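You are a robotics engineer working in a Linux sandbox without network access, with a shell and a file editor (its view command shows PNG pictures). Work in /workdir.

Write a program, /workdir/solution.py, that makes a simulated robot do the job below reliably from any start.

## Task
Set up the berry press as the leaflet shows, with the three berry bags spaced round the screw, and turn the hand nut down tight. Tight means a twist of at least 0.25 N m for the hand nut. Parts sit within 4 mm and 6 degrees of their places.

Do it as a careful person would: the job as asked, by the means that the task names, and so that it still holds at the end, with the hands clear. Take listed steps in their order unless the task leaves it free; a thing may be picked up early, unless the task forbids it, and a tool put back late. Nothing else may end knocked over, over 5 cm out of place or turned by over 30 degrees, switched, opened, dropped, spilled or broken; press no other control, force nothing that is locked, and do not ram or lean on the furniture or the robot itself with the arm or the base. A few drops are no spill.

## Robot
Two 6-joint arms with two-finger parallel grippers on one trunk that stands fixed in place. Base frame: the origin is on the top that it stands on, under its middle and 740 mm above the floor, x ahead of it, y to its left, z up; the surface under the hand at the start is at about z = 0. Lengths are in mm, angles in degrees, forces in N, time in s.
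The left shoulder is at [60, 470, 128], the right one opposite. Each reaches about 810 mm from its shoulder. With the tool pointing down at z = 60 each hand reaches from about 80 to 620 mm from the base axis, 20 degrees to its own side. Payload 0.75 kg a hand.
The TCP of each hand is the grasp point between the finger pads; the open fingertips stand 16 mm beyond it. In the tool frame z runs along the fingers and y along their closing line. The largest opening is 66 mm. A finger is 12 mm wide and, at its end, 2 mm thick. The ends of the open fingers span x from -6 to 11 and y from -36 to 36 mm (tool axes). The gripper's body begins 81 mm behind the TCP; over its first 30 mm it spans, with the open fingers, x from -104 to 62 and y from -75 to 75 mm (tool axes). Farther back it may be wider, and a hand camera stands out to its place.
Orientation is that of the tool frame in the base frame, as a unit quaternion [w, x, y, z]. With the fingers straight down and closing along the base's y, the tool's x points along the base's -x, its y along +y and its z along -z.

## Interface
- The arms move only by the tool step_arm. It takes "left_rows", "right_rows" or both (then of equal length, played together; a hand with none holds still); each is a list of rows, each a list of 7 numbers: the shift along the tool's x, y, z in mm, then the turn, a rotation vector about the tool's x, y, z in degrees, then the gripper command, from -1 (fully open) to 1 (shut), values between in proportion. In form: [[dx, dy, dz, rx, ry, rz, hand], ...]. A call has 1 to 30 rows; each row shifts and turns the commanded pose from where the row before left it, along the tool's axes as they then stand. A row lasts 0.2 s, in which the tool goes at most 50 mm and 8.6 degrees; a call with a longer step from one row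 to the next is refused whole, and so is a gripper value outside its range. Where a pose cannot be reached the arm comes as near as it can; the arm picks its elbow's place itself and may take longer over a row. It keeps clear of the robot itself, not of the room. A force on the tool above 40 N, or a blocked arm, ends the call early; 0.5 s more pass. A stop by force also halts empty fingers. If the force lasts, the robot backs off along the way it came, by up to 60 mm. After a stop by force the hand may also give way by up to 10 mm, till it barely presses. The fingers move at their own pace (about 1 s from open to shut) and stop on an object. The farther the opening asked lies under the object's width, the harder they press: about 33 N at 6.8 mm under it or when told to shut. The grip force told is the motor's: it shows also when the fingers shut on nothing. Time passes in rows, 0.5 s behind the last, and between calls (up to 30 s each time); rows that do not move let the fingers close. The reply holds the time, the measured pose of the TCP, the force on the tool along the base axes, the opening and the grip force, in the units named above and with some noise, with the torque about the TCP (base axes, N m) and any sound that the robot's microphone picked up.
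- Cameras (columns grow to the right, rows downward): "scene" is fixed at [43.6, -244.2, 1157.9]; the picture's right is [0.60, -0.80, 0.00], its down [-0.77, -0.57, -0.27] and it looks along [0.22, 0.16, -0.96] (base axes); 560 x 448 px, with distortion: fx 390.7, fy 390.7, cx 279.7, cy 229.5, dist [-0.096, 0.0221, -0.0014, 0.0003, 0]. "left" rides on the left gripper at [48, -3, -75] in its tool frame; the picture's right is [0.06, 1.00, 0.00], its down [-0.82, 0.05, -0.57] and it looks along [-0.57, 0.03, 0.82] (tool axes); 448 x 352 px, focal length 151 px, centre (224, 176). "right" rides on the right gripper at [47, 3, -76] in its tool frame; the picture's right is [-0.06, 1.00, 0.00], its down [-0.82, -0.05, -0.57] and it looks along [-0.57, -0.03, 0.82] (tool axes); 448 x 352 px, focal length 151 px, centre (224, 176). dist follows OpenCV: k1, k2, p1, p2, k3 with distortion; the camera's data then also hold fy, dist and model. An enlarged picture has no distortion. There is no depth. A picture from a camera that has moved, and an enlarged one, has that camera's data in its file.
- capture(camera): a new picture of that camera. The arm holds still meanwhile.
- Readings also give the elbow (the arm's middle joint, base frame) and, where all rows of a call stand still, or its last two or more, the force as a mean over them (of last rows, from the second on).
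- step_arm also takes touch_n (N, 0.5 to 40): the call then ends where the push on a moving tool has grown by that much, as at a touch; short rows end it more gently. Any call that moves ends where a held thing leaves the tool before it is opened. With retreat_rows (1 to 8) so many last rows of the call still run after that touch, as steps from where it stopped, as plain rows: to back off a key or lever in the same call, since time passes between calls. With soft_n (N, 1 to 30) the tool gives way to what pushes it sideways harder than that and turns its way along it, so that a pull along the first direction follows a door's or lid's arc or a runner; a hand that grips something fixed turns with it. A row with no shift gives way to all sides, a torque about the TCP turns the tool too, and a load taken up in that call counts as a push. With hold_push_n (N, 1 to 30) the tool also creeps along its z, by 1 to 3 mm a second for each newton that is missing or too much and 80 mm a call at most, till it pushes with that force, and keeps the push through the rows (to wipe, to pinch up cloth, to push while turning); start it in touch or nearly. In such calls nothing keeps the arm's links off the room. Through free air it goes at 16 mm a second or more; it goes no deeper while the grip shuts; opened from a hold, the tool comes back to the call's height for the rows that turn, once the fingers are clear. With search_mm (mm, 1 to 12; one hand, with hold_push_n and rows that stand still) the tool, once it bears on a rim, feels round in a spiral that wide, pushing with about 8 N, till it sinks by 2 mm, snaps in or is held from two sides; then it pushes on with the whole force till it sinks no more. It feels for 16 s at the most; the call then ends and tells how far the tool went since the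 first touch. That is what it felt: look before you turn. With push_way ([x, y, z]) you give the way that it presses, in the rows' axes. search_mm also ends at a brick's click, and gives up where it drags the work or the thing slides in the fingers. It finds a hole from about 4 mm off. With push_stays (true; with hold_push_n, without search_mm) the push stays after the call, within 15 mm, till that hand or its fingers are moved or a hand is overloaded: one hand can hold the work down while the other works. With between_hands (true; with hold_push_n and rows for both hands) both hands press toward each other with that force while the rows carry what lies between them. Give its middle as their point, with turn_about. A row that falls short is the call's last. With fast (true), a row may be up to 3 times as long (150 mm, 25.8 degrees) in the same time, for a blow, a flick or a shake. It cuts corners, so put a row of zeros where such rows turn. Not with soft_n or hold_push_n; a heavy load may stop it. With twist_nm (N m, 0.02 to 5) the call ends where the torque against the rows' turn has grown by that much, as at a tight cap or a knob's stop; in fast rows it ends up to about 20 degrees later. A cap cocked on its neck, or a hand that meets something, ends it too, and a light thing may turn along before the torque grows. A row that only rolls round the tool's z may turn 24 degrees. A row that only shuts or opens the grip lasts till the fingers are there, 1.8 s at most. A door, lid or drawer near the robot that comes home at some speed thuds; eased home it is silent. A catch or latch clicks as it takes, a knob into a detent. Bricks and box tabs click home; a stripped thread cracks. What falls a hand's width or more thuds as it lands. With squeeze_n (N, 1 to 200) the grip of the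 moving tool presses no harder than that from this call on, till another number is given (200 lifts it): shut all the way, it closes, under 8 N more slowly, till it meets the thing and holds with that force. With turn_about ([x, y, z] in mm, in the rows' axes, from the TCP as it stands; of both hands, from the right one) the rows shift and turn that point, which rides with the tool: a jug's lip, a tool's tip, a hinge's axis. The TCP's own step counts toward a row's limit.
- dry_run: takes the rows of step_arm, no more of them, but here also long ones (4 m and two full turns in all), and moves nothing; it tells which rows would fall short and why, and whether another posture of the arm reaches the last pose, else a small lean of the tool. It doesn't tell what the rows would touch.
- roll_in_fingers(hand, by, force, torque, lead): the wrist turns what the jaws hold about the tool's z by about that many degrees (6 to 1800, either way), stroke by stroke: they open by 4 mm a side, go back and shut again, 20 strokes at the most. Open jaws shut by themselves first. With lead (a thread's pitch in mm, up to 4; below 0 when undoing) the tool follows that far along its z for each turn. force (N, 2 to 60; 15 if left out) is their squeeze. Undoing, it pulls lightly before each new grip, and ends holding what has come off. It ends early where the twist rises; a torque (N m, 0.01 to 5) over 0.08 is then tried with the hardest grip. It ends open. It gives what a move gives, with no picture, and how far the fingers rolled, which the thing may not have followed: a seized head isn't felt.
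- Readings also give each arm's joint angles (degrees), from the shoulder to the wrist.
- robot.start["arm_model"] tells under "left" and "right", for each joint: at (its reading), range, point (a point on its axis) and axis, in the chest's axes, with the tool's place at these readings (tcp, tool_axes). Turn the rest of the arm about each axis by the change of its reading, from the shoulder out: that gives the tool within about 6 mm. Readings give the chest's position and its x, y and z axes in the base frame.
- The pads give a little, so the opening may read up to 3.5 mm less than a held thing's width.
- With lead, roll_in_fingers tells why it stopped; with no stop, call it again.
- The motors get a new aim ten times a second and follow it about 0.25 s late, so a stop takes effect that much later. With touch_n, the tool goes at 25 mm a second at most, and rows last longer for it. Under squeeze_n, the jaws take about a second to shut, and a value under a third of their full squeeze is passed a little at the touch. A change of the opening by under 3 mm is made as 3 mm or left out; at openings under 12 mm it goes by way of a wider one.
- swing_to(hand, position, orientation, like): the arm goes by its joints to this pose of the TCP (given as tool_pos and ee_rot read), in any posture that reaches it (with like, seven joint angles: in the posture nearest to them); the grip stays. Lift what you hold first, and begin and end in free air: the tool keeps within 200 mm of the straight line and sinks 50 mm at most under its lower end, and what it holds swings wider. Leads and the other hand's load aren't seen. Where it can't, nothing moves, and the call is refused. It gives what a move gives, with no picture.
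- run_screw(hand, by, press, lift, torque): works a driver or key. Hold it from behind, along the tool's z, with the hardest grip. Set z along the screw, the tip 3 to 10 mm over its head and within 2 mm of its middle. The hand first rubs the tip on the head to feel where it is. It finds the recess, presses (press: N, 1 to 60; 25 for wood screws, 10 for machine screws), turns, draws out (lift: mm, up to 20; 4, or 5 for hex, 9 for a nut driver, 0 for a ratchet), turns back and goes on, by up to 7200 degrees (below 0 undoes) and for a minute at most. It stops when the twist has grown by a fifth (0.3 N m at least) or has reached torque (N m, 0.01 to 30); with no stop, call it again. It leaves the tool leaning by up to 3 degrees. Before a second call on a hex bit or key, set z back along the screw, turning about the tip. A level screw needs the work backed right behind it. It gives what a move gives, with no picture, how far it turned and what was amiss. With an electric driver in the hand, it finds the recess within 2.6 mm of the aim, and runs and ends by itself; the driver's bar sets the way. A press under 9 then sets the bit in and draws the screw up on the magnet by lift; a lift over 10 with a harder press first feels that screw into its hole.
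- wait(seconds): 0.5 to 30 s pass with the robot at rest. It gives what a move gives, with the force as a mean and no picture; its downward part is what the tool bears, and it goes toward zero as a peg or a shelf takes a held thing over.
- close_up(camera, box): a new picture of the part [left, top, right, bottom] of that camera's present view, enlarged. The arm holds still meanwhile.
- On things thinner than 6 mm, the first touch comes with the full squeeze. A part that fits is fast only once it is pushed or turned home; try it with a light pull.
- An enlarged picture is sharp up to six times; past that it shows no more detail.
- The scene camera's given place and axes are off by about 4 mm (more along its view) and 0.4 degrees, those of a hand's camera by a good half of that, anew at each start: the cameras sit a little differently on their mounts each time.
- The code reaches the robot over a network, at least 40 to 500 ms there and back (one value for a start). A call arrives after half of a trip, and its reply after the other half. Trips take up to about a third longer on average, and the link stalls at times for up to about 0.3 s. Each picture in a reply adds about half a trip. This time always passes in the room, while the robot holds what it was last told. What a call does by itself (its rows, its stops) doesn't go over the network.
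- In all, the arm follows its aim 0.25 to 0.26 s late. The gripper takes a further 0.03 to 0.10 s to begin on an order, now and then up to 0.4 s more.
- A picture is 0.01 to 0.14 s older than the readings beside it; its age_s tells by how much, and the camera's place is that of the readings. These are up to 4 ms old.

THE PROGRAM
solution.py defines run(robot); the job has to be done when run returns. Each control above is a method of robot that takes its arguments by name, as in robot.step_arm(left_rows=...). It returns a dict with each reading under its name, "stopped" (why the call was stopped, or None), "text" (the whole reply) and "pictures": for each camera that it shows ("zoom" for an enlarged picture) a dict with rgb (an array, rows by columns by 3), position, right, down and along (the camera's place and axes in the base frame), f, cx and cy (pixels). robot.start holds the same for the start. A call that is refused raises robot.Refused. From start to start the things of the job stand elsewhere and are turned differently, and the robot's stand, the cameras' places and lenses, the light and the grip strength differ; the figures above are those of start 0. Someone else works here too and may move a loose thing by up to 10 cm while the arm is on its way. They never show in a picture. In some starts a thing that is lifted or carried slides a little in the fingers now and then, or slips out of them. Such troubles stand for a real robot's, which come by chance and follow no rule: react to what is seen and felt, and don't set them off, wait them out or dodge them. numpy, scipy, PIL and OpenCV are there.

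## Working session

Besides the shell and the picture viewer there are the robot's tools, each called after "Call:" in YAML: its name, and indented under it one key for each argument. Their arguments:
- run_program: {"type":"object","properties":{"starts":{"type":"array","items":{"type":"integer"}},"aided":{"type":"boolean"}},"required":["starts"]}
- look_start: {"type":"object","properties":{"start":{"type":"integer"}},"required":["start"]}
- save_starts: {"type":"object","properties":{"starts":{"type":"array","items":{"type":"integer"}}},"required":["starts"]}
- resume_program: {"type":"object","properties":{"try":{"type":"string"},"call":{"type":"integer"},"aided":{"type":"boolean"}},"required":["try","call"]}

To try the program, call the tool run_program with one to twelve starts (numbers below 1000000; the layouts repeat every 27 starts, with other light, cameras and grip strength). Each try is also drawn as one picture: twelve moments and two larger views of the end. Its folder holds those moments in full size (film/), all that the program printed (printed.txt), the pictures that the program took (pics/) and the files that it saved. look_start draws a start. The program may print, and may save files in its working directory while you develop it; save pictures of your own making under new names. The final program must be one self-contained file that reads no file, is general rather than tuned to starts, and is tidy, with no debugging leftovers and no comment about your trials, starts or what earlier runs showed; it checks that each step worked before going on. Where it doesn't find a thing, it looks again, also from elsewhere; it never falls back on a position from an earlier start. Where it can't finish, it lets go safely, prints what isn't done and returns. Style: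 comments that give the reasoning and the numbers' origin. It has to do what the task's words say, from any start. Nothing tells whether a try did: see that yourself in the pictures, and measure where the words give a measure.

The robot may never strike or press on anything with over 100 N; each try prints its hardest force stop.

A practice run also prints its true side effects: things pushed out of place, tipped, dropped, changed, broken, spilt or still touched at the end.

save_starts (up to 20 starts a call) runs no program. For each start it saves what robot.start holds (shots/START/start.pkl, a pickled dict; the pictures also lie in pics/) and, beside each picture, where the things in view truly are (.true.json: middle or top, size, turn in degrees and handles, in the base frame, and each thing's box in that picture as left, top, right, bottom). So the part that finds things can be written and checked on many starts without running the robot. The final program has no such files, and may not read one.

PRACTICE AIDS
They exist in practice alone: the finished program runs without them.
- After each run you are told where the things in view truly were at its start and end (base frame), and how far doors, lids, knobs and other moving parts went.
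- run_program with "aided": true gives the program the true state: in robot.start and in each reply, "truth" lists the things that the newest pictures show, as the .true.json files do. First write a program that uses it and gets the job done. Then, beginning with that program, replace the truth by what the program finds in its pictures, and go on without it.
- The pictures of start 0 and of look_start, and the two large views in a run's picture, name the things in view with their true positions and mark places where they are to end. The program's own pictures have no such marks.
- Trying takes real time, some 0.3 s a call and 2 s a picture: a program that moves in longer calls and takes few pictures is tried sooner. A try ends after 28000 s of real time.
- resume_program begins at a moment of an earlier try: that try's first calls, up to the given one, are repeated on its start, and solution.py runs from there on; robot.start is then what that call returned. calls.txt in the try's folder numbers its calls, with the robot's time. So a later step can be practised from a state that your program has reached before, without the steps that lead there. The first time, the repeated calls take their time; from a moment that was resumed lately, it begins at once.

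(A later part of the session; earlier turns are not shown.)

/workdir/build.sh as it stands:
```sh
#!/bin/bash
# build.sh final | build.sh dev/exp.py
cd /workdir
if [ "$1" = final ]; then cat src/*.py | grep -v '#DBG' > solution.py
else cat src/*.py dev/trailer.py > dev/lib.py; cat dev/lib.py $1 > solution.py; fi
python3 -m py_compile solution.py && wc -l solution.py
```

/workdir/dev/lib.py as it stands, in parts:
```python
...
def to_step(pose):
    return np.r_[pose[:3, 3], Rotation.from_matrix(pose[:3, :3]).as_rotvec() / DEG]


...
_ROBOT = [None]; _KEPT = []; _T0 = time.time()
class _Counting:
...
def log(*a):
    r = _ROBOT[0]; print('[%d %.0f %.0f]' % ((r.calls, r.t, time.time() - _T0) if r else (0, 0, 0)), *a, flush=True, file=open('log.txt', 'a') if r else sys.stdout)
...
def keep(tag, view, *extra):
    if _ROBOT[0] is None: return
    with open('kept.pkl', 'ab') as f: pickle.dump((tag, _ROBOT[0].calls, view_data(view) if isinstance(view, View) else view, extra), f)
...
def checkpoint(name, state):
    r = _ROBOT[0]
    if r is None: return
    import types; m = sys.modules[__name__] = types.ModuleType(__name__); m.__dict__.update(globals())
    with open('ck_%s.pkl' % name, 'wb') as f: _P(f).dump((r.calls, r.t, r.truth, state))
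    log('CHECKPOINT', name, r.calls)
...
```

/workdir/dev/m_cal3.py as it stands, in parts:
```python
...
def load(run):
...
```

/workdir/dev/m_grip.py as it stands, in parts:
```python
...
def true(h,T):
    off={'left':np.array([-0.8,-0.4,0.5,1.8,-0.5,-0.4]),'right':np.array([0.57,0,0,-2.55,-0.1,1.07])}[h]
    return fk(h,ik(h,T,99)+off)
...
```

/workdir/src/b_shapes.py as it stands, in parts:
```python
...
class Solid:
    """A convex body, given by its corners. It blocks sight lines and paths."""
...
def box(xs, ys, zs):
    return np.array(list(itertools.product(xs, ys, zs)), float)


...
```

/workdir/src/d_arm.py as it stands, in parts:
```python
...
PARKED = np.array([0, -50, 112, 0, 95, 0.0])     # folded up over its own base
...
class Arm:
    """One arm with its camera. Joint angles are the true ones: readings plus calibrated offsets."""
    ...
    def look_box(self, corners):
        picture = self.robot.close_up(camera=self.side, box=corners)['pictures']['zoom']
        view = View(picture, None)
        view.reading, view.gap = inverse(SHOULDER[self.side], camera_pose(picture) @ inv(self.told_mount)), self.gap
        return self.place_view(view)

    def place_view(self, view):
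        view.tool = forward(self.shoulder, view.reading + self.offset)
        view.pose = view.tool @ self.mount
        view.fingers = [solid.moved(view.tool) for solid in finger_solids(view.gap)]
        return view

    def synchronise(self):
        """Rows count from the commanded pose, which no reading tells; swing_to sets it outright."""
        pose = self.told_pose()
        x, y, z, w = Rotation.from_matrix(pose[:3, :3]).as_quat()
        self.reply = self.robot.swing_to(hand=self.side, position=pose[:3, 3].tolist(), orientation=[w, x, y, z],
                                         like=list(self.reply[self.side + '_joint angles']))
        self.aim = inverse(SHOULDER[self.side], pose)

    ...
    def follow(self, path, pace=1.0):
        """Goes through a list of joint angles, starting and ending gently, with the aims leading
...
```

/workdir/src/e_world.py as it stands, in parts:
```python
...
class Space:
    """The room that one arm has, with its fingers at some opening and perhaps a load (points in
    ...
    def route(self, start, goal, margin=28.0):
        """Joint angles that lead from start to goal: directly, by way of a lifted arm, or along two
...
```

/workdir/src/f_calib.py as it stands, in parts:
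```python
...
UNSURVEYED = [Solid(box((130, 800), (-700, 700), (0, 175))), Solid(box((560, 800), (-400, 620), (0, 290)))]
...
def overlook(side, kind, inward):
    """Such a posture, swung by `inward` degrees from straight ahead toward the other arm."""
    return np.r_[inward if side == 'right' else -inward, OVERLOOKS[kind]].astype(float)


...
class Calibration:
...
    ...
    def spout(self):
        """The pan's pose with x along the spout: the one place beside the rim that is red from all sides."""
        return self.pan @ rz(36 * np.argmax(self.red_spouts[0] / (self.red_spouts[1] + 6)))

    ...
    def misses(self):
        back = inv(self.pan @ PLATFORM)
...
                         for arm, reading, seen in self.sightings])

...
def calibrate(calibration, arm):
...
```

```bash
cd /workdir; cat src/f_calib.py src/g_survey.py dev/trailer.py dev/t_sur.py dev/x_survey.py dev/x_cal.py
```

```text
# ---------------------------------------------------------------- calibration

# Until the table has been surveyed, the arms stay above the screw and before the leaflet.
UNSURVEYED = [Solid(box((130, 800), (-700, 700), (0, 175))), Solid(box((560, 800), (-400, 620), (0, 290)))]
PLATFORM = at(z=PAN_TOP)


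# Shoulder, elbow and wrist angles from which a hand's camera overlooks the table from about 400 mm
# up: near its own base, farther out, and farther out with the camera turned to look back.
OVERLOOKS = {'near': (-20, 86, 0, 117, 0), 'far': (-14, 88, 0, 88, 0), 'back': (12, 56, 0, 110, 160)}


def overlook(side, kind, inward):
    """Such a posture, swung by `inward` degrees from straight ahead toward the other arm."""
    return np.r_[inward if side == 'right' else -inward, OVERLOOKS[kind]].astype(float)


def sighting(arm, point, distance, azimuth, tilt, roll, off_axis):
    """The tool pose that has a point in view `off_axis` degrees from the fingers' direction. Up to
    25 degrees the view is free; beyond that it is the wedge between the fingers."""
    ahead = arm.mount[:3, 3] + distance * np.array([-np.sin(off_axis * DEG), 0, np.cos(off_axis * DEG)])
    return at(*point) @ rz(azimuth) @ ry(180 - tilt) @ rz(roll) @ at(*-ahead)


class Calibration:
    """The readings are off by degrees, but nearly all of that is a fixed offset in each joint, in the
    camera's mount and in the arm's base. The pan's sockets make a good target: each picture of them tells where
    the camera truly is, and from many the offsets and the pan's own place follow together."""

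    def __init__(self, arms):
        self.arms, self.sightings, self.pan = list(arms), [], None
        self.red_spouts = np.zeros((2, 10))
        joints, mount, shoulder = [0.5, 1, 1, 3, 3, 3], [2.5] * 3 + [0.3] * 3, [4, 4, 1.5, 0.4, 0.4]
        self.spread = np.r_[(joints + mount + shoulder) * len(self.arms), 200, 200, 90]
        self.values = np.zeros(len(self.spread))

    def add(self, arm, view, pan_pose):
        if self.pan is None:
            self.pan = self.first = at(*pan_pose[:2, 3]) @ rz(bearing(pan_pose[:, 0]))
        pan_pose = pan_pose @ rz(36 * round(wrap(bearing(self.pan[:, 0]) - bearing(pan_pose[:, 0])) / 36))
        self.sightings.append((arm, view.reading, inv(view.pose) @ pan_pose @ PLATFORM))
        red = redness(view.smooth())
        for k in range(10):
            points = carry(pan_pose @ rz(36 * k), box((110, 118), (-6, 0, 6), (35,)))
            u, v = view.project(points[view.shows(points)]).round().astype(int).T
            self.red_spouts[:, k] += red[v, u].sum(), len(u)
        self.solve()

    def spout(self):
        """The pan's pose with x along the spout: the one place beside the rim that is red from all sides."""
        return self.pan @ rz(36 * np.argmax(self.red_spouts[0] / (self.red_spouts[1] + 6)))

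    def _adopt(self, values):
        for arm, own in zip(self.arms, values[:-3].reshape(len(self.arms), -1)):
            arm.offset, arm.mount = own[:6], arm.told_mount @ from_step(own[6:12])
            arm.shoulder = SHOULDER[arm.side] @ from_step(np.r_[own[12:], 0])
        self.pan = self.first @ at(*values[-3:-1]) @ rz(values[-1])

    def misses(self):
        back = inv(self.pan @ PLATFORM)
        return np.array([to_step(back @ forward(arm.shoulder, reading + arm.offset) @ arm.mount @ seen)
                         for arm, reading, seen in self.sightings])

    def solve(self):
        def residuals(values):
            self._adopt(values)
            misses = (self.misses() / [0.4, 0.4, 0.7, 0.2, 0.2, 0.15]).ravel()     # what a good fit leaves
            return np.r_[misses / (1 + (misses / 3) ** 2) ** 0.25, values / self.spread]
        self.values = least_squares(residuals, self.values, x_scale=self.spread.clip(max=10), max_nfev=25, ftol=1e-4).x
        self._adopt(self.values)


def match_pan(view, guess, reach, yaws=(0,), depths=(0,)):
    """The pan's pose in one picture and the share of its edge points met. It is tried from several
    yaws and distances and, as the sockets alone tell little about a tilt, from several tilts."""
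    away = unit(guess[:3, 3] - view.pose[:3, 3])
    guesses = [at(*away * depth) @ guess @ rz(yaw) for yaw in yaws for depth in depths]
    best = guess, 0.0
    for _ in range(3):
        for pose in slide(SHAPES['pan'], guesses, view, reach)[:3]:
            for reaches in ((5, 3, 3), (2, 1.5, 1, 1)):
                pose, share, count = fit(SHAPES['pan'], pose, [view], [15] * 3 + [4] * 3, reaches)
            if count > 120 and share > best[1]:
                best = pose, share
            if best[1] > 0.85:
                return best
        tilts = itertools.product(np.arange(-7.5, 8, 2.5), repeat=2)
        guesses, reach = [best[0] @ PLATFORM @ rx(a) @ ry(b) @ inv(PLATFORM) for a, b in tilts], 12
    return best


def pan_postures(arm, middle, count):
    """Random postures clear of the table in which the camera looks steeply down on the pan."""
    space, found = Space(arm, UNSURVEYED), []
    towards = bearing(middle - arm.shoulder[:3, 3])
    choices = np.random.default_rng(1).uniform([210, -90, -15, -165], [360, 90, 60, 165], (count, 4))
    for distance, azimuth, tilt, roll in choices:
        pose = sighting(arm, [*middle[:2], 60], distance, towards + azimuth, tilt, roll, 22)
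        q, steepness = inverse(arm.shoulder, pose), unit(carry(pose, arm.mount[:3, 3]) - middle)[2]
        if steepness > 0.75 and q[4] > 25 and space.free(q, 35):
            found.append((steepness, q))
    return found


def find_pan(arm):
    """The largest red patch on the table is the pan. Its sockets give the yaw but for tenths of a turn."""
    for kind, inward in (('far', 57), ('far', 42), ('back', 70)):
        arm.follow(Space(arm, UNSURVEYED).route(arm.q, overlook(arm.side, kind, inward)))
        wide = arm.look_box([0, 0, *arm.wide['rgb'].shape[1::-1]])
        table = np.mgrid[100:560:4, -320:320:4, 30:31].reshape(3, 115, 160).transpose(1, 2, 0)
        red = cv2.remap(redness(wide.smooth()), np.float32(wide.project(table)), None, cv2.INTER_LINEAR)
        red = cv2.GaussianBlur(red, (0, 0), 15)
        middle = table[np.unravel_index(red.argmax(), red.shape)]
        postures = pan_postures(arm, middle, 300) if red.max() > 0.3 else []
        if not postures:
            continue
        above = max(postures, key=lambda pair: pair[0] - abs(pair[1] - arm.q).max() / 600)[1]
        arm.follow(Space(arm, UNSURVEYED).route(arm.q, above))
        view = arm.look(middle, 165)
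        pose, share = match_pan(view, at(*middle[:2]), 65, range(0, 36, 6), (0, -14, 14, -28, 28))
        log('first', arm.side, middle, red.max(), above, 'share %.2f' % share, to_step(pose)); keep('first', view, pose)  #DBG
        if share > 0.7:
            return view, pose
    raise Trouble('the pan was not found')


def calibration_postures(arm, pan, count):
    """Postures that show the pan and differ as much as they can in every joint."""
    found = np.array([q for _, q in pan_postures(arm, pan[:3, 3], 1500)])
    chosen = [arm.q]
    for _ in range(count):
        apart = norm((found[:, None] - chosen) / (found.std(0) + 5), axis=2).min(1)
        chosen.append(found[apart.argmax()])
    return sorted(chosen[1:], key=lambda q: q[5] * np.sign(-arm.q[5]))


def calibrate(calibration, arm):
    calibration.add(arm, *find_pan(arm))
    good = 0
    for q in calibration_postures(arm, calibration.pan, 10):
        try:
            path = Space(arm, UNSURVEYED).route(arm.q, q)
        except Trouble:
            continue
        arm.follow(path)
        view = arm.look(carry(calibration.pan, [0, 0, 60]), 125 if good > 1 else 145)
        pose, share = match_pan(view, calibration.pan, 12) if good > 2 else match_pan(view, calibration.pan, 45, (0, -4, 4), (0, -12, 12))
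        log('cal', arm.side, q, 'share %.2f' % share, to_step(inv(calibration.pan) @ pose)); keep('cal', view, pose)  #DBG
        if share > 0.7:
            calibration.add(arm, view, pose)
            good += 1
    if good < 5:
        raise Trouble(f'the {arm.side} camera saw the pan too seldom to calibrate its arm')


# ---------------------------------------------------------------- finding the parts

def features(view, solids):
    """Per pixel: what an edge there would mean if it were level (cos and sin of twice its bearing)
    or upright, how pink and how grey it is, and last how much the pixel counts."""
    image = view.smooth()
    gx, gy = (cv2.Sobel(image, -1, *order) / 8 for order in ((1, 0), (0, 1)))
    power = (gx * gx + gy * gy).sum(2)
    angle = np.arctan2(2 * (gx * gy).sum(2), (gx * gx - gy * gy).sum(2)) / 2
    u, v = np.meshgrid(*((np.arange(size) - centre) / view.f for size, centre in zip(view.size, view.centre)))
    rays = unit(np.dstack([u, v, np.ones_like(u)]) @ view.pose[:3, :3].T)
    # An edge in the picture stands for a plane through the camera; these are the planes' normals.
    x, y, z = np.moveaxis(unit(np.dstack([np.cos(angle), np.sin(angle), -u * np.cos(angle) - v * np.sin(angle)]) @ view.pose[:3, :3].T), 2, 0)
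    edges = np.dstack([(y * y - x * x) / (1 - z * z), -2 * x * y / (1 - z * z), 1 - 2 * z * z / (1.001 - rays[..., 2] ** 2)])
    edges = np.float32(edges * (power / (power + 3.0 ** 2))[..., None])
    edges = cv2.GaussianBlur(edges, (0, 0), 1.2) - cv2.blur(edges, (21, 21))
    # Wood has far more green than blue; the bags have not, and far more red than green.
    red, green, blue = np.moveaxis(np.log(image + 4), 2, 0)
    pink = np.clip((0.2 - (green - blue)) / 0.15, 0, 1) * np.clip((red - green - 0.12) / 0.1, 0, 1) * np.clip((0.95 - red + blue) / 0.2, 0, 1)
    grey = np.clip((0.6 - abs(red - blue)) / 0.2, 0, 1) * np.clip((0.25 - red + green) / 0.1, 0, 1) * np.clip((green - 4.1) / 0.3, 0, 1)
    coarse = rays[2::4, 2::4]
    table = view.pose[:3, 3] + coarse * view.pose[2, 3] / (-coarse[..., 2:]).clip(min=0.05)
    seen = view.shows(table.reshape(-1, 3), others=solids).reshape(table.shape[:2])
    weight = cv2.resize(cv2.erode(np.float32(seen), np.ones((3, 3))), view.size) * (-rays[..., 2] - 0.3).clip(0, 0.5) * 2
    return np.float32(np.dstack([edges, pink, grey, np.ones_like(pink)]) * weight[..., None])


class Volume:
    """The features of many pictures, laid onto level planes over the table and averaged. A real edge
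    falls on the same cell from all sides, so even a stave of the table's own colour stands out."""
    LEVELS = np.array([1, 8, 15, 23, 33, 45, 56, 67, 78, 90, 102, 108])
    CELL, CORNER, CELLS, RIM = 2, np.array([-130, -700]), (480, 700), 120

    def __init__(self, views, solids):
        sums = np.zeros((len(self.LEVELS), *self.CELLS, 6), np.float32)
        for view in views:
            layers = features(view, solids)
            lens = np.array([[view.f, 0, view.centre[0]], [0, view.f, view.centre[1]], [0, 0, 1]]) @ inv(view.pose)[:3]
            for total, z in zip(sums, self.LEVELS):
                cells = np.array([[0, self.CELL, self.CORNER[0]], [self.CELL, 0, self.CORNER[1]], [0, 0, z], [0, 0, 1]])
                total += cv2.warpPerspective(layers, lens @ cells, self.CELLS[::-1], flags=cv2.INTER_LINEAR | cv2.WARP_INVERSE_MAP)
        self.layers = np.pad(np.moveaxis(sums[..., :5] / (sums[..., 5:] + 1.5), 3, 1), [(0, 0)] * 2 + [(self.RIM, self.RIM)] * 2)

    def match(self, shape, pose):
        """How well a part in this attitude fits, for every place on the table."""
        edges = shape.edges[::len(shape.edges) // 130 + 1]
        x, y, z = (edges[:, 3:] @ pose[:3, :3].T).T
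        marks = [(point, layer, weight / len(edges)) for layer, weights in enumerate((x * x - y * y, 2 * x * y, z * z))
                 for point, weight in zip(edges[:, :3], weights) if abs(weight) > 0.3]
        score = np.zeros(self.CELLS, np.float32)
        for point, layer, weight in marks + [(tint[:3], int(tint[3]), tint[4]) for tint in shape.tints]:
            point = carry(pose, point)
            i, j = (point[:2] / self.CELL).round().astype(int) + self.RIM
            cells = self.layers[abs(self.LEVELS - point[2]).argmin(), layer, i:i + self.CELLS[0], j:j + self.CELLS[1]]
            cv2.scaleAdd(cells, weight, score, score)
        return score

    def peaks(self, shape, attitudes, count):
        """The likeliest poses, with their scores."""
        best, which = np.zeros(self.CELLS, np.float32), np.zeros(self.CELLS, int)
        for k, attitude in enumerate(attitudes):
            score = self.match(shape, attitude)
            which[score > best] = k
            best = np.maximum(best, score)
        cells = np.argwhere((best == cv2.dilate(best, np.ones((9, 9)))) & (best > 0))
        cells = cells[np.argsort(-best[tuple(cells.T)])[:count]]
        return [(best[i, j], at(*self.CORNER + [i * self.CELL, j * self.CELL]) @ attitudes[which[i, j]]) for i, j in cells]


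FLAT = at(z=7) @ ry(90) @ at(z=-54)
ON_EDGE = at(z=16.5) @ rx(90) @ at(z=-54)


def turns(period, step, attitude=np.eye(4)):
    return [rz(yaw) @ attitude for yaw in np.arange(-period / 2, period / 2, step)]


ATTITUDES = {'leaflet': turns(50, 2.5), 'rack': turns(180, 4), 'plate': turns(1, 1), 'ram': turns(1, 1), 'hoop': turns(180, 6),
             'nut': turns(90, 7.5), 'bag': turns(1, 1), 'stave': turns(180, 10)}
ON_TABLE = [6, 6, 0.5, 0.1, 0.1, 6]


# ---- development only
import pickle, time, os, sys
np.set_printoptions(precision=2, suppress=True, linewidth=200)
_ROBOT = [None]; _KEPT = []; _T0 = time.time()
class _Counting:
    def __init__(s, robot, calls=0): s._r = robot; s.calls = calls; s.t = 0; s.truth = robot.start.get('truth'); s.start = robot.start; s.Refused = robot.Refused
    def __getattr__(s, name):
        if name.startswith('_'): raise AttributeError(name)
        f = getattr(s._r, name)
        def g(**kw):
            r = f(**kw); s.calls += 1; s.t = r.get('time_s', s.t)
            if r.get('truth'): s.truth = r['truth']
            for k in r:
                if 'sound' in k or 'hear' in k or 'micro' in k: log('SOUND', k, r[k])
            return r
        return g
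def log(*a):
    r = _ROBOT[0]; print('[%d %.0f %.0f]' % ((r.calls, r.t, time.time() - _T0) if r else (0, 0, 0)), *a, flush=True, file=open('log.txt', 'a') if r else sys.stdout)
def view_data(v):
    return dict(jpg=cv2.imencode('.png', v.rgb)[1], **{k: x for k, x in v.__dict__.items() if k not in ('rgb', 'fingers')})
def data_view(d):
    v = View.__new__(View); v.__dict__.update(d); v.rgb = cv2.imdecode(d['jpg'], 1); del v.jpg
    v.fingers = [s.moved(v.tool) for s in finger_solids(v.gap)] if 'tool' in d else []
    return v
def keep(tag, view, *extra):
    if _ROBOT[0] is None: return
    with open('kept.pkl', 'ab') as f: pickle.dump((tag, _ROBOT[0].calls, view_data(view) if isinstance(view, View) else view, extra), f)
def kept(run):
    out = []
    with open(run + '/kept.pkl', 'rb') as f:
        while True:
            try: t, c, v, e = pickle.load(f)
            except EOFError: return out
            out.append((t, c, data_view(v) if isinstance(v, dict) and 'jpg' in v else v, e))
def overlay(view, items, sc=1, others=()):
    im = cv2.resize(view.rgb, None, fx=sc, fy=sc, interpolation=cv2.INTER_CUBIC)
    for shape, pose in items:
        for p in view.outline(shape, pose, others)[1]:
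            cv2.circle(im, tuple(int(x) for x in np.round((p + 0.5) * sc * 16 - 8)), 12 if sc < 2 else 16, (0, 255, 0), -1, cv2.LINE_AA, 4)
    return im
def sheet(ims, cols, name='/workdir/m1.png'):
    h = max(i.shape[0] for i in ims); w = max(i.shape[1] for i in ims); M = np.zeros((h * ((len(ims) + cols - 1) // cols), w * cols, 3), np.uint8)
    for k, i in enumerate(ims): M[k // cols * h:k // cols * h + i.shape[0], k % cols * w:k % cols * w + i.shape[1]] = i
    cv2.imwrite(name, M[..., ::-1])
def label(im, text):
    im = np.ascontiguousarray(im); cv2.putText(im, text, (3, 13), 0, 0.45, (0, 0, 0), 3); cv2.putText(im, text, (3, 13), 0, 0.45, (255, 255, 0), 1); return im
class _P(pickle.Pickler):
    def persistent_id(s, o): return 'robot' if isinstance(o, _Counting) else None
class _U(pickle.Unpickler):
    def persistent_load(s, i): return _ROBOT[0]
    def find_class(s, m, n): return globals()[n] if n in globals() and (m in ('<run_path>', 'lib', '__main__')) else super().find_class(m, n)
def checkpoint(name, state):
    r = _ROBOT[0]
    if r is None: return
    import types; m = sys.modules[__name__] = types.ModuleType(__name__); m.__dict__.update(globals())
    with open('ck_%s.pkl' % name, 'wb') as f: _P(f).dump((r.calls, r.t, r.truth, state))
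    log('CHECKPOINT', name, r.calls)
def restore(path, robot=None):
    if robot is not None: _ROBOT[0] = _Counting(robot)
    with open(path, 'rb') as f: calls, t, truth, state = _U(f).load()
    if robot is not None: _ROBOT[0].calls, _ROBOT[0].t, _ROBOT[0].truth = calls, t, truth
    return state
from lib import *
import sys
def best_views(V,shape,pose,others,n=5):
    c=[(len(v.outline(shape,pose,others)[0])*v.f/norm(pose[:3,3]-v.pose[:3,3]),i) for i,v in enumerate(V)]
    return [V[i] for s,i in sorted(c)[::-1][:n] if s>5]
for run in sys.argv[1:]:
    K=kept('../runs/'+run); pan,_,T=K[-1][3]; V=[v for t,c,v,e in K if t=='survey']; t0=time.time()
    known=Thing('pan',pan).solids+POST+BASES
    vol=Volume(V,[]); print('vol',time.time()-t0)
    names={'plate':'drain plate','bag':'berry bag'}
    for kind,att in list(ATTITUDES.items())+[('stave',turns(360,7.5,FLAT)),('stave',turns(360,7.5,ON_EDGE))]:
        t0=time.time(); P=vol.peaks(SHAPES[kind],att,{'bag':5,'stave':14 if len(att)<20 else 4}.get(kind,3)); print(kind,'%.1f s'%(time.time()-t0))
        tr=np.array([t['centre'] for t in T if t['name']==names.get(kind,kind)] or [[0,0,0]])
        for s,p in P:
            vs=best_views(V,SHAPES[kind],p,known); p2,share,n=fit(SHAPES[kind],p,vs,ON_TABLE,(3,2,1.5),known)
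            c=carry(p2,[0,0,54*(kind=='stave')]); print('   %.3f share %.2f n %4d'%(s,share,n),c[:2].round(),'off %.0f'%norm(tr[:,:2]-c[:2],axis=1).min())
    L=vol.layers[:,:,120:-120,120:-120]
    ims=[np.dstack([np.clip(x*255,0,255).astype(np.uint8)]*3)[::-1,::-1] for x in (np.hypot(L[9,0],L[9,1])*2.5,L[3:9,2].mean(0)*3,L[3,3],L[0,4])]
    sheet(ims,2)

TOUR = [('back', 58), ('back', 18), ('far', 0), ('far', 36), ('far', 72), ('near', 85), ('near', 42), ('near', -3)]

def run(robot):
    robot = _ROBOT[0] = _Counting(robot)
    arms = [Arm(robot, s) for s in ('left', 'right')]
    for arm in arms:
        arm.synchronise(); arm.follow([PARKED])
    cal = Calibration(arms); views = []
    for arm in arms:
        calibrate(cal, arm)
        for k, (kind, inward) in enumerate(TOUR):
            arm.follow(Space(arm.side, UNSURVEYED).route(arm.q, overlook(arm.side, kind, inward)))
            for x, y in ((38, 0), (220, 0), (129, 95)):
                views.append((arm, k, arm.look_box([x, y, x + 190, y + 149])))
        arm.follow(Space(arm.side, UNSURVEYED).route(arm.q, PARKED))
    m = cal.misses(); log('rms', np.sqrt((m ** 2).mean(0)), cal.values, to_step(cal.pan))
    for arm, k, v in views: keep('survey', arm.place_view(v), arm.side, k)
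    robot.capture(camera='scene')
    keep('end', None, cal.pan, robot.truth, robot.start.get('truth'))

def run(robot):
    robot = _ROBOT[0] = _Counting(robot)
    arms = [Arm(robot, s) for s in ('left', 'right')]
    for arm in arms:
        arm.synchronise(); arm.follow([PARKED])
    cal = Calibration(arms)
    for arm in arms:
        calibrate(cal, arm)
        arm.follow(Space(arm, UNSURVEYED).route(arm.q, PARKED))
    log('rms', np.sqrt((cal.misses() ** 2).mean(0)), cal.values, to_step(cal.spout()), cal.red_spouts)
    checkpoint('cal', (arms, cal.spout(), robot.start.get('truth')))
```

View /workdir/start0/pics/000_scene.png

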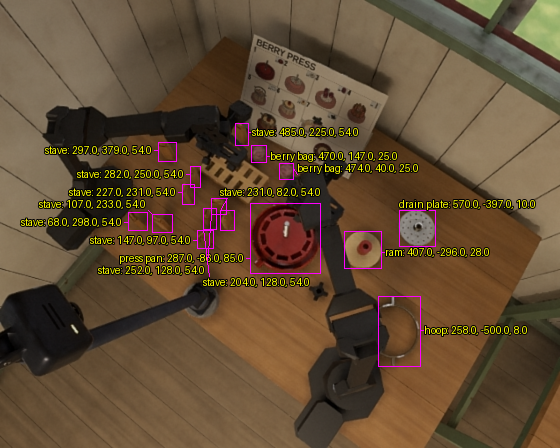

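```bash
cd /workdir/dev; python3 t_sur.py 013_start8 | awk '{printf "%s%s", $0, (/^ /?" |":"\n")}' | cut -c1-700; python3 - <<'E'
import json,glob
for s in range(20):
    T=json.load(open(glob.glob(f'/workdir/shots/{s}/pics/*scene*.true.json')[0]))
    T=T if isinstance(T,list) else T.get('things',T)
    if s in (2,): 
        for t in T: print({k:v for k,v in t.items() if k!='box'})
E
```

```text
vol 2.988736391067505
leaflet 0.1 s
   1.283 share 0.56 n  121 [503. 104.] off 513 |   0.711 share 0.25 n  130 [502. 140.] off 522 |   0.710 share 0.31 n  126 [500.  54.] off 503 |rack 0.4 s
   0.283 share 0.81 n 1004 [318. 321.] off 452 |   0.206 share 0.61 n  903 [318. 283.] off 425 |   0.203 share 0.62 n  927 [318. 359.] off 479 |plate 0.0 s
   0.533 share 0.62 n  474 [ 426. -334.] off 3 |   0.212 share 0.28 n  478 [ 422. -169.] off 167 |   0.201 share 0.28 n  505 [ 428. -183.] off 153 |ram 0.0 s
   0.264 share 0.73 n  768 [ 416. -176.] off 452 |   0.152 share 0.34 n  703 [ 427. -333.] off 541 |   0.072 share 0.30 n  779 [213. 270.] off 344 |hoop 0.2 s
   0.126 share 0.74 n  785 [ 132. -266.] off 2 |   0.084 share 0.30 n  827 [ 150. -268.] off 17 |   0.080 share 0.21 n  676 [ 792. -571.] off 726 |nut 0.1 s
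   0.132 share 0.62 n  850 [104.  76.] off 129 |   0.090 share 0.27 n  845 [ 428. -334.] off 543 |   0.087 share 0.31 n  874 [280. 357.] off 454 |bag 0.0 s
   1.643 share 0.32 n  238 [238. -93.] off 5 |   1.618 share 0.48 n  236 [130. 219.] off 4 |   1.492 share 0.34 n  234 [223. 269.] off 5 |   0.789 share 0.31 n  132 [349.  91.] off 218 |   0.640 share 0.32 n  246 [518. 213.] off 305 |stave 0.1 s
   0.168 share 0.69 n  586 [454. 140.] off 2 |   0.167 share 0.72 n  465 [ 43. 302.] off 3 |   0.159 share 0.55 n  445 [176. 459.] off 3 |   0.152 share 0.65 n  565 [205. 194.] off 3 |   0.137 share 0.64 n  585 [427. 276.] off 2 |   0.136 share 0.55 n  519 [245. 398.] off 1 |   0.131 share 0.53 n  575 [419. 332.] off 3 |   0.125 share 0.58 n  428 [310. 493.] off 3 |   0.106 share 0.33 n  540 [ 534. -630.] off 773 |   0.106 share 0.32 n  523 [ 517. -659.] off 801 |   0.104 share 0.65 n  313 [228. 534.] off 3 |   0.096 share 0.29 n  493 [ 485. -659.] off 798 |   0.090 share 0.36 n  478 [178. 426.] off 32 |   0.086 share 0.34 n  601 [334. 368.] off 92 |stave 0.3 s
   0.143 share 0.54 n  538 [189. 348.] off 2 |   0.122 share 0.44 n  515 [312. 407.] off 66 |   0.114 share 0.45 n  523 [328. 407.] off 82 |   0.111 share 0.34 n  587 [121. -42.] off 252 |stave 0.3 s
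   0.125 share 0.30 n  510 [328. 425.] off 69 |   0.115 share 0.39 n  530 [515. 352.] off 96 |   0.114 share 0.31 n  546 [346. 440.] off 61 |   0.112 share 0.44 n  533 [309. 358.] off 74 |
{'name': 'press pan', 'centre': [394.0, 17.0, 85.0], 'size': [208.0, 228.0, 170.0], 'yaw': -3.0, 'tilt': 0, 'foot_top_z': [0.0, 170.0]}
{'name': 'drain plate', 'centre': [584.0, -324.0, 10.0], 'size': [114.0, 111.0, 20.0], 'yaw': 3.0, 'tilt': 0, 'foot_top_z': [0.0, 20.0]}
{'name': 'berry bag', 'centre': [155.0, 42.0, 25.0], 'size': [43.0, 42.0, 50.0], 'yaw': -38.0, 'tilt': 0, 'foot_top_z': [0.0, 50.0]}
{'name': 'berry bag', 'centre': [153.0, 261.0, 25.0], 'size': [43.0, 42.0, 50.0], 'yaw': 106.0, 'tilt': 0, 'foot_top_z': [0.0, 50.0]}
{'name': 'berry bag', 'centre': [229.0, 149.0, 25.0], 'size': [43.0, 42.0, 50.0], 'yaw': 20.0, 'tilt': 0, 'foot_top_z': [0.0, 50.0]}
{'name': 'stave', 'centre': [186.0, 374.0, 23.0], 'size': [14.0, 33.0, 108.0], 'yaw': -35.0, 'tilt': 72, 'foot_top_z': [-1.0, 46.0]}
{'name': 'stave', 'centre': [477.0, 301.0, 54.0], 'size': [14.0, 33.0, 108.0], 'yaw': -76.0, 'tilt': 0, 'foot_top_z': [0.0, 108.0]}
{'name': 'stave', 'centre': [285.0, 279.0, 17.0], 'size': [14.0, 33.0, 108.0], 'yaw': 29.0, 'tilt': 90, 'foot_top_z': [0.0, 33.0]}
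{'name': 'stave', 'centre': [424.0, 421.0, 54.0], 'size': [14.0, 33.0, 108.0], 'yaw': -164.0, 'tilt': 0, 'foot_top_z': [0.0, 108.0]}
{'name': 'stave', 'centre': [481.0, 253.0, 54.0], 'size': [14.0, 33.0, 108.0], 'yaw': -140.0, 'tilt': 0, 'foot_top_z': [0.0, 108.0]}
{'name': 'stave', 'centre': [482.0, 177.0, 54.0], 'size': [14.0, 33.0, 108.0], 'yaw': -43.0, 'tilt': 0, 'foot_top_z': [0.0, 108.0]}
{'name': 'stave', 'centre': [235.0, 349.0, 27.0], 'size': [14.0, 33.0, 108.0], 'yaw': 143.0, 'tilt': 67, 'foot_top_z': [-1.0, 55.0]}
{'name': 'stave', 'centre': [344.0, 409.0, 54.0], 'size': [14.0, 33.0, 108.0], 'yaw': -115.0, 'tilt': 0, 'foot_top_z': [0.0, 108.0]}
{'name': 'stave', 'centre': [64.0, 223.0, 54.0], 'size': [14.0, 33.0, 108.0], 'yaw': -176.0, 'tilt': 0, 'foot_top_z': [0.0, 108.0]}
{'name': 'stave', 'centre': [230.0, 42.0, 54.0], 'size': [14.0, 33.0, 108.0], 'yaw': -157.0, 'tilt': 0, 'foot_top_z': [0.0, 108.0]}
{'name': 'hoop', 'centre': [224.0, -327.0, 8.0], 'size': [196.0, 152.0, 16.0], 'yaw': 166.0, 'tilt': 0, 'foot_top_z': [0.0, 16.0]}
```

```bash
cd /workdir; python3 - <<'E'
import re
p='src/f_calib.py'; s=open(p).read()
s=s.replace("""UNSURVEYED = [Solid(box((130, 800), (-700, 700), (0, 175))), Solid(box((560, 800), (-400, 620), (0, 290)))]""",
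"""UNSURVEYED = [Solid(box((-100, 130), (-700, 700), (0, 112))), Solid(box((130, 800), (-700, 700), (0, 175))),
              Solid(box((560, 800), (-400, 620), (0, 290)))]""")
open(p,'w').write(s)
p='src/g_survey.py'; s=open(p).read()
s+='''

TOUR = [('back', 58), ('back', 18), ('far', 0), ('far', 36), ('far', 72), ('near', 85), ('near', 42), ('near', -3)]
TILES = [[x, y, x + 190, y + 149] for x, y in ((38, 0), (220, 0), (129, 95))]      # beside and between the fingers


def tour(arm, shift=0):
    """Pictures of this arm's half of the table from all round. The arm ends parked."""
    views = []
    for kind, inward in TOUR:
        arm.follow(Space(arm, UNSURVEYED).route(arm.q, overlook(arm.side, kind, inward + shift)))
        views += [arm.look_box(tile) for tile in TILES]
    arm.follow(Space(arm, UNSURVEYED).route(arm.q, PARKED))
    return views
'''
open(p,'w').write(s)
E
cat > dev/x_survey.py <<'E'


def run(robot):
    robot = _ROBOT[0] = _Counting(robot)
    arms = [Arm(robot, s) for s in ('left', 'right')]
    for arm in arms:
        arm.synchronise(); arm.follow([PARKED])
    cal = Calibration(arms); views = []
    for arm in arms:
        calibrate(cal, arm)
        views += [(arm, v) for v in tour(arm)]
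    log('rms', np.sqrt((cal.misses() ** 2).mean(0)), cal.values, to_step(cal.spout()), cal.red_spouts)
    for arm, v in views: keep('survey', arm.place_view(v), arm.side)
    keep('end', None, cal.spout(), robot.truth, robot.start.get('truth'))
    checkpoint('cal', (arms, cal.spout(), robot.start.get('truth')))
E
./build.sh dev/x_survey.py; df -h /workdir | tail -1; du -sh runs
```

```text
1029 solution.py
/dev/vda        252G  2.2G   79G   3% /
709M	runs
```

Call:
run_program:
  starts: [0,2,7,11,12,13,1,3]
  aided: true

```text
start 0: the program ran to its end; ended at 182 s after 120 calls; force stops 0; side effects: none; picture: runs/020_start0/film.png
truly, at the start (base frame, mm): press pan middle [287.0, -86.0, 85.0], turned -99.0 degrees; drain plate middle [570.0, -397.0, 10.0], turned -9.0 degrees; berry bag middle [474.0, 40.0, 25.0], turned -90.0 degrees; berry bag middle [470.0, 147.0, 25.0], turned -45.0 degrees; stave middle [147.0, 97.0, 54.0], turned -104.0 degrees; stave middle [227.0, 231.0, 54.0], turned -57.0 degrees; stave middle [282.0, 250.0, 54.0], turned 133.0 degrees; stave middle [485.0, 225.0, 54.0], turned 1.0 degrees; stave middle [107.0, 233.0, 54.0], turned -170.0 degrees; stave middle [231.0, 82.0, 54.0], turned -79.0 degrees; stave middle [297.0, 379.0, 54.0], turned -156.0 degrees; stave middle [252.0, 128.0, 54.0], turned 26.0 degrees; stave middle [68.0, 298.0, 54.0], turned 167.0 degrees; stave middle [204.0, 128.0, 54.0], turned 111.0 degrees; hoop middle [258.0, -500.0, 8.0], turned -147.0 degrees; ram middle [407.0, -296.0, 28.0], turned -94.0 degrees
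truly, at the end (base frame, mm): press pan middle [287.0, -86.0, 85.0], turned -99.0 degrees; drain plate middle [570.0, -397.0, 10.0], turned -9.0 degrees; berry bag middle [474.0, 40.0, 25.0], turned -90.0 degrees; berry bag middle [470.0, 147.0, 25.0], turned -45.0 degrees; berry bag middle [478.0, 327.0, 25.0], turned 120.0 degrees; stave middle [147.0, 97.0, 54.0], turned -104.0 degrees; stave middle [227.0, 231.0, 54.0], turned -57.0 degrees; stave middle [282.0, 250.0, 54.0], turned 133.0 degrees; stave middle [485.0, 225.0, 54.0], turned 1.0 degrees; stave middle [107.0, 233.0, 54.0], turned -170.0 degrees; stave middle [231.0, 82.0, 54.0], turned -79.0 degrees; stave middle [297.0, 379.0, 54.0], turned -156.0 degrees; stave middle [252.0, 128.0, 54.0], turned 26.0 degrees; stave middle [68.0, 298.0, 54.0], turned 167.0 degrees; stave middle [204.0, 128.0, 54.0], turned 111.0 degrees; hoop middle [258.0, -500.0, 8.0], turned -147.0 degrees

start 2: the program ran to its end; ended at 174 s after 120 calls; force stops 0; side effects: none; picture: runs/020_start2/film.png
truly, at the start (base frame, mm): press pan middle [394.0, 17.0, 85.0], turned -3.0 degrees; drain plate middle [584.0, -324.0, 10.0], turned 3.0 degrees; berry bag middle [155.0, 42.0, 25.0], turned -38.0 degrees; berry bag middle [153.0, 261.0, 25.0], turned 106.0 degrees; berry bag middle [229.0, 149.0, 25.0], turned 20.0 degrees; stave middle [186.0, 374.0, 23.0], turned -35.0 degrees; stave middle [477.0, 301.0, 54.0], turned -76.0 degrees; stave middle [285.0, 279.0, 17.0], turned 29.0 degrees; stave middle [424.0, 421.0, 54.0], turned -164.0 degrees; stave middle [481.0, 253.0, 54.0], turned -140.0 degrees; stave middle [482.0, 177.0, 54.0], turned -43.0 degrees; stave middle [235.0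, 349.0, 27.0], turned 143.0 degrees; stave middle [344.0, 409.0, 54.0], turned -115.0 degrees; stave middle [64.0, 223.0, 54.0], turned -176.0 degrees; stave middle [230.0, 42.0, 54.0], turned -157.0 degrees; hoop middle [224.0, -327.0, 8.0], turned 166.0 degrees
truly, at the end (base frame, mm): press pan middle [394.0, 17.0, 85.0], turned -3.0 degrees; drain plate middle [584.0, -324.0, 10.0], turned 3.0 degrees; berry bag middle [155.0, 42.0, 25.0], turned -38.0 degrees; berry bag middle [153.0, 261.0, 25.0], turned 106.0 degrees; berry bag middle [229.0, 149.0, 25.0], turned 20.0 degrees; stave middle [186.0, 374.0, 23.0], turned -35.0 degrees; stave middle [477.0, 301.0, 54.0], turned -76.0 degrees; stave middle [285.0, 279.0, 17.0], turned 29.0 degrees; stave middle [424.0, 421.0, 54.0], turned -164.0 degrees; stave middle [481.0, 253.0, 54.0], turned -140.0 degrees; stave middle [482.0, 177.0, 54.0], turned -43.0 degrees; stave middle [235.0, 349.0, 27.0], turned 143.0 degrees; stave middle [344.0, 409.0, 54.0], turned -115.0 degrees; stave middle [64.0, 223.0, 54.0], turned -176.0 degrees; stave middle [230.0, 42.0, 54.0], turned -157.0 degrees; hoop middle [224.0, -327.0, 8.0], turned 166.0 degrees

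start 7: the program ran to its end; ended at 184 s after 122 calls; force stops 0; side effects: none; picture: runs/020_start7/film.png
truly, at the start (base frame, mm): press pan middle [281.0, -48.0, 85.0], turned -90.0 degrees; drain plate middle [417.0, -406.0, 10.0], turned 127.0 degrees; berry bag middle [-31.0, 188.0, 25.0], turned 82.0 degrees; berry bag middle [113.0, 96.0, 25.0], turned 98.0 degrees; berry bag middle [440.0, 394.0, 25.0], turned -130.0 degrees; stave middle [238.0, 298.0, 54.0], turned 176.0 degrees; stave middle [441.0, 15.0, 54.0], turned -3.0 degrees; stave middle [122.0, 305.0, 54.0], turned 100.0 degrees; stave middle [430.0, 208.0, 54.0], turned -24.0 degrees; stave middle [419.0, 267.0, 54.0], turned 101.0 degrees; stave middle [73.0, 195.0, 54.0], turned -56.0 degrees; stave middle [184.0, 336.0, 7.0], turned -114.0 degrees; stave middle [390.0, 145.0, 54.0], turned -25.0 degrees; stave middle [444.0, 112.0, 54.0], turned -127.0 degrees; stave middle [175.0, 248.0, 54.0], turned 148.0 degrees; hoop middle [106.0, -292.0, 8.0], turned -6.0 degrees
truly, at the end (base frame, mm): press pan middle [281.0, -48.0, 85.0], turned -90.0 degrees; drain plate middle [417.0, -406.0, 10.0], turned 127.0 degrees; berry bag middle [-31.0, 188.0, 25.0], turned 82.0 degrees; berry bag middle [113.0, 96.0, 25.0], turned 98.0 degrees; berry bag middle [440.0, 394.0, 25.0], turned -130.0 degrees; stave middle [238.0, 298.0, 54.0], turned 176.0 degrees; stave middle [441.0, 15.0, 54.0], turned -3.0 degrees; stave middle [122.0, 305.0, 54.0], turned 100.0 degrees; stave middle [430.0, 208.0, 54.0], turned -24.0 degrees; stave middle [419.0, 267.0, 54.0], turned 101.0 degrees; stave middle [73.0, 195.0, 54.0], turned -56.0 degrees; stave middle [184.0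, 336.0, 7.0], turned -114.0 degrees; stave middle [390.0, 145.0, 54.0], turned -25.0 degrees; stave middle [444.0, 112.0, 54.0], turned -127.0 degrees; stave middle [175.0, 248.0, 54.0], turned 148.0 degrees; hoop middle [106.0, -292.0, 8.0], turned -6.0 degrees

start 11: the program ran to its end; ended at 152 s after 120 calls; force stops 0; side effects: none; picture: runs/020_start11/film.png
truly, at the start (base frame, mm): press pan middle [330.0, 0.0, 85.0], turned -90.0 degrees; drain plate middle [487.0, -462.0, 10.0], turned -43.0 degrees; berry bag middle [257.0, 146.0, 25.0], turned -2.0 degrees; berry bag middle [131.0, 72.0, 25.0], turned 97.0 degrees; berry bag middle [265.0, 346.0, 25.0], turned -92.0 degrees; stave middle [154.0, 167.0, 54.0], turned -80.0 degrees; stave middle [116.0, 308.0, 7.0], turned -179.0 degrees; stave middle [484.0, 286.0, 54.0], turned 67.0 degrees; stave middle [491.0, 99.0, 54.0], turned 132.0 degrees; stave middle [206.0, 148.0, 54.0], turned -14.0 degrees; stave middle [248.0, 420.0, 54.0], turned -102.0 degrees; stave middle [484.0, 244.0, 54.0], turned -108.0 degrees; stave middle [490.0, 351.0, 54.0], turned 126.0 degrees; stave middle [170.0, 241.0, 54.0], turned 82.0 degrees; stave middle [497.0, 10.0, 54.0], turned -115.0 degrees; hoop middle [140.0, -282.0, 8.0], turned -175.0 degrees
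truly, at the end (base frame, mm): press pan middle [330.0, 0.0, 85.0], turned -90.0 degrees; drain plate middle [487.0, -462.0, 10.0], turned -43.0 degrees; berry bag middle [257.0, 146.0, 25.0], turned -2.0 degrees; berry bag middle [131.0, 72.0, 25.0], turned 97.0 degrees; berry bag middle [265.0, 346.0, 25.0], turned -92.0 degrees; stave middle [154.0, 167.0, 54.0], turned -80.0 degrees; stave middle [116.0, 308.0, 7.0], turned -179.0 degrees; stave middle [484.0, 286.0, 54.0], turned 67.0 degrees; stave middle [491.0, 99.0, 54.0], turned 132.0 degrees; stave middle [206.0, 148.0, 54.0], turned -14.0 degrees; stave middle [248.0, 420.0, 54.0], turned -102.0 degrees; stave middle [484.0, 244.0, 54.0], turned -108.0 degrees; stave middle [490.0, 351.0, 54.0], turned 126.0 degrees; stave middle [170.0, 241.0, 54.0], turned 82.0 degrees; stave middle [497.0, 10.0, 54.0], turned -115.0 degrees; hoop middle [140.0, -282.0, 8.0], turned -175.0 degrees

start 12: the program ran to its end; ended at 200 s after 121 calls; force stops 0; side effects: none; picture: runs/020_start12/film.png
truly, at the start (base frame, mm): press pan middle [330.0, 100.0, 85.0], turned -90.0 degrees; drain plate middle [626.0, -150.0, 10.0], turned -173.0 degrees; berry bag middle [473.0, 402.0, 25.0], turned -11.0 degrees; berry bag middle [265.0, 574.0, 25.0], turned 58.0 degrees; berry bag middle [182.0, 325.0, 25.0], turned -131.0 degrees; stave middle [473.0, 237.0, 54.0], turned 10.0 degrees; stave middle [331.0, 571.0, 54.0], turned 161.0 degrees; stave middle [210.0, 249.0, 54.0], turned 0.0 degrees; stave middle [231.0, 469.0, 54.0], turned 155.0 degrees; stave middle [140.0, 256.0, 54.0], turned 123.0 degrees; stave middle [271.0, 358.0, 54.0], turned 166.0 degrees; stave middle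 [139.0, 134.0, 54.0], turned 119.0 degrees; stave middle [353.0, 235.0, 54.0], turned -64.0 degrees; stave middle [209.0, 534.0, 17.0], turned -10.0 degrees; stave middle [478.0, 186.0, 54.0], turned 47.0 degrees; hoop middle [152.0, -269.0, 8.0], turned 31.0 degrees
truly, at the end (base frame, mm): press pan middle [330.0, 100.0, 85.0], turned -90.0 degrees; drain plate middle [626.0, -150.0, 10.0], turned -173.0 degrees; berry bag middle [473.0, 402.0, 25.0], turned -11.0 degrees; berry bag middle [265.0, 574.0, 25.0], turned 58.0 degrees; berry bag middle [182.0, 325.0, 25.0], turned -131.0 degrees; stave middle [473.0, 237.0, 54.0], turned 10.0 degrees; stave middle [331.0, 571.0, 54.0], turned 161.0 degrees; stave middle [210.0, 249.0, 54.0], turned 0.0 degrees; stave middle [231.0, 469.0, 54.0], turned 155.0 degrees; stave middle [140.0, 256.0, 54.0], turned 123.0 degrees; stave middle [271.0, 358.0, 54.0], turned 166.0 degrees; stave middle [139.0, 134.0, 54.0], turned 119.0 degrees; stave middle [353.0, 235.0, 54.0], turned -64.0 degrees; stave middle [209.0, 534.0, 17.0], turned -10.0 degrees; stave middle [478.0, 186.0, 54.0], turned 47.0 degrees; hoop middle [152.0, -269.0, 8.0], turned 31.0 degrees

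start 13: the program ran to its end; ended at 173 s after 120 calls; force stops 0; side effects: none; picture: runs/020_start13/film.png
truly, at the start (base frame, mm): press pan middle [330.0, 100.0, 85.0], turned -90.0 degrees; drain plate middle [488.0, -215.0, 10.0], turned -8.0 degrees; berry bag middle [148.0, 151.0, 25.0], turned -121.0 degrees; berry bag middle [94.0, 226.0, 25.0], turned 89.0 degrees; berry bag middle [236.0, 416.0, 25.0], turned 16.0 degrees; stave middle [419.0, 545.0, 54.0], turned -111.0 degrees; stave middle [482.0, 417.0, 54.0], turned -14.0 degrees; stave middle [475.0, 498.0, 54.0], turned 138.0 degrees; stave middle [285.0, 263.0, 54.0], turned -16.0 degrees; stave middle [379.0, 234.0, 54.0], turned 83.0 degrees; stave middle [247.0, 500.0, 54.0], turned -177.0 degrees; stave middle [304.0, 480.0, 54.0], turned 97.0 degrees; stave middle [492.0, 174.0, 54.0], turned -165.0 degrees; stave middle [247.0, 318.0, 54.0], turned 84.0 degrees; stave middle [41.0, 313.0, 7.0], turned 127.0 degrees; hoop middle [191.0, -238.0, 8.0], turned 39.0 degrees
truly, at the end (base frame, mm): press pan middle [330.0, 100.0, 85.0], turned -90.0 degrees; drain plate middle [488.0, -215.0, 10.0], turned -8.0 degrees; berry bag middle [148.0, 151.0, 25.0], turned -121.0 degrees; berry bag middle [94.0, 226.0, 25.0], turned 89.0 degrees; berry bag middle [236.0, 416.0, 25.0], turned 16.0 degrees; stave middle [419.0, 545.0, 54.0], turned -111.0 degrees; stave middle [482.0, 417.0, 54.0], turned -14.0 degrees; stave middle [475.0, 498.0, 54.0], turned 138.0 degrees; stave middle [285.0, 263.0, 54.0], turned -16.0 degrees; stave middle [379.0, 234.0, 54.0], turned 83.0 degrees; stave middle [247.0, 500.0, 54.0], turned -177.0 degrees; stave middle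 [304.0, 480.0, 54.0], turned 97.0 degrees; stave middle [492.0, 174.0, 54.0], turned -165.0 degrees; stave middle [247.0, 318.0, 54.0], turned 84.0 degrees; stave middle [41.0, 313.0, 7.0], turned 127.0 degrees; hoop middle [191.0, -238.0, 8.0], turned 39.0 degrees

start 1: the program ran to its end; ended at 146 s after 119 calls; force stops 0; side effects: none; picture: runs/020_start1/film.png
truly, at the start (base frame, mm): press pan middle [339.0, 1.0, 85.0], turned -90.0 degrees; drain plate middle [453.0, -380.0, 10.0], turned -4.0 degrees; berry bag middle [462.0, 475.0, 25.0], turned 123.0 degrees; berry bag middle [258.0, 254.0, 25.0], turned -110.0 degrees; berry bag middle [73.0, 215.0, 25.0], turned -111.0 degrees; stave middle [376.0, 441.0, 54.0], turned 160.0 degrees; stave middle [168.0, 190.0, 54.0], turned -101.0 degrees; stave middle [489.0, 361.0, 54.0], turned -84.0 degrees; stave middle [166.0, 142.0, 54.0], turned -2.0 degrees; stave middle [140.0, 84.0, 54.0], turned -53.0 degrees; stave middle [239.0, 472.0, 54.0], turned -155.0 degrees; stave middle [136.0, 257.0, 54.0], turned 125.0 degrees; stave middle [469.0, 270.0, 54.0], turned 30.0 degrees; stave middle [249.0, 182.0, 54.0], turned 44.0 degrees; stave middle [69.0, 161.0, 54.0], turned -74.0 degrees; hoop middle [187.0, -246.0, 8.0], turned -137.0 degrees
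truly, at the end (base frame, mm): press pan middle [339.0, 1.0, 85.0], turned -90.0 degrees; drain plate middle [453.0, -380.0, 10.0], turned -4.0 degrees; berry bag middle [462.0, 475.0, 25.0], turned 123.0 degrees; berry bag middle [258.0, 254.0, 25.0], turned -110.0 degrees; berry bag middle [73.0, 215.0, 25.0], turned -111.0 degrees; stave middle [376.0, 441.0, 54.0], turned 160.0 degrees; stave middle [168.0, 190.0, 54.0], turned -101.0 degrees; stave middle [489.0, 361.0, 54.0], turned -84.0 degrees; stave middle [166.0, 142.0, 54.0], turned -2.0 degrees; stave middle [140.0, 84.0, 54.0], turned -53.0 degrees; stave middle [239.0, 472.0, 54.0], turned -155.0 degrees; stave middle [136.0, 257.0, 54.0], turned 125.0 degrees; stave middle [469.0, 270.0, 54.0], turned 30.0 degrees; stave middle [249.0, 182.0, 54.0], turned 44.0 degrees; stave middle [69.0, 161.0, 54.0], turned -74.0 degrees; hoop middle [187.0, -246.0, 8.0], turned -137.0 degrees

start 3: the program ran to its end; ended at 156 s after 121 calls; force stops 0; side effects: none; picture: runs/020_start3/film.png
truly, at the start (base frame, mm): press pan middle [325.0, 84.0, 85.0], turned -92.0 degrees; drain plate middle [437.0, -203.0, 10.0], turned 80.0 degrees; berry bag middle [164.0, 207.0, 25.0], turned -75.0 degrees; berry bag middle [419.0, 538.0, 25.0], turned -178.0 degrees; berry bag middle [220.0, 344.0, 25.0], turned -1.0 degrees; stave middle [201.0, 271.0, 54.0], turned -176.0 degrees; stave middle [480.0, 318.0, 54.0], turned 8.0 degrees; stave middle [108.0, 290.0, 54.0], turned 93.0 degrees; stave middle [456.0, 230.0, 54.0], turned -89.0 degrees; stave middle [474.0, 458.0, 54.0], turned -88.0 degrees; stave middle [179.0, 567.0, 54.0], turned 145.0 degrees; stave middle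 [502.0, 147.0, 54.0], turned -87.0 degrees; stave middle [293.0, 237.0, 54.0], turned 134.0 degrees; stave middle [389.0, 227.0, 54.0], turned -70.0 degrees; stave middle [260.0, 489.0, 54.0], turned 10.0 degrees; hoop middle [224.0, -290.0, 8.0], turned -123.0 degrees
truly, at the end (base frame, mm): press pan middle [325.0, 84.0, 85.0], turned -92.0 degrees; drain plate middle [437.0, -203.0, 10.0], turned 80.0 degrees; berry bag middle [164.0, 207.0, 25.0], turned -75.0 degrees; berry bag middle [419.0, 538.0, 25.0], turned -178.0 degrees; berry bag middle [220.0, 344.0, 25.0], turned -1.0 degrees; stave middle [201.0, 271.0, 54.0], turned -176.0 degrees; stave middle [480.0, 318.0, 54.0], turned 8.0 degrees; stave middle [108.0, 290.0, 54.0], turned 93.0 degrees; stave middle [456.0, 230.0, 54.0], turned -89.0 degrees; stave middle [474.0, 458.0, 54.0], turned -88.0 degrees; stave middle [502.0, 147.0, 54.0], turned -87.0 degrees; stave middle [293.0, 237.0, 54.0], turned 134.0 degrees; stave middle [389.0, 227.0, 54.0], turned -70.0 degrees; stave middle [260.0, 489.0, 54.0], turned 10.0 degrees; hoop middle [224.0, -290.0, 8.0], turned -123.0 degrees; ram middle [539.0, -45.0, 28.0], turned -86.0 degrees
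```

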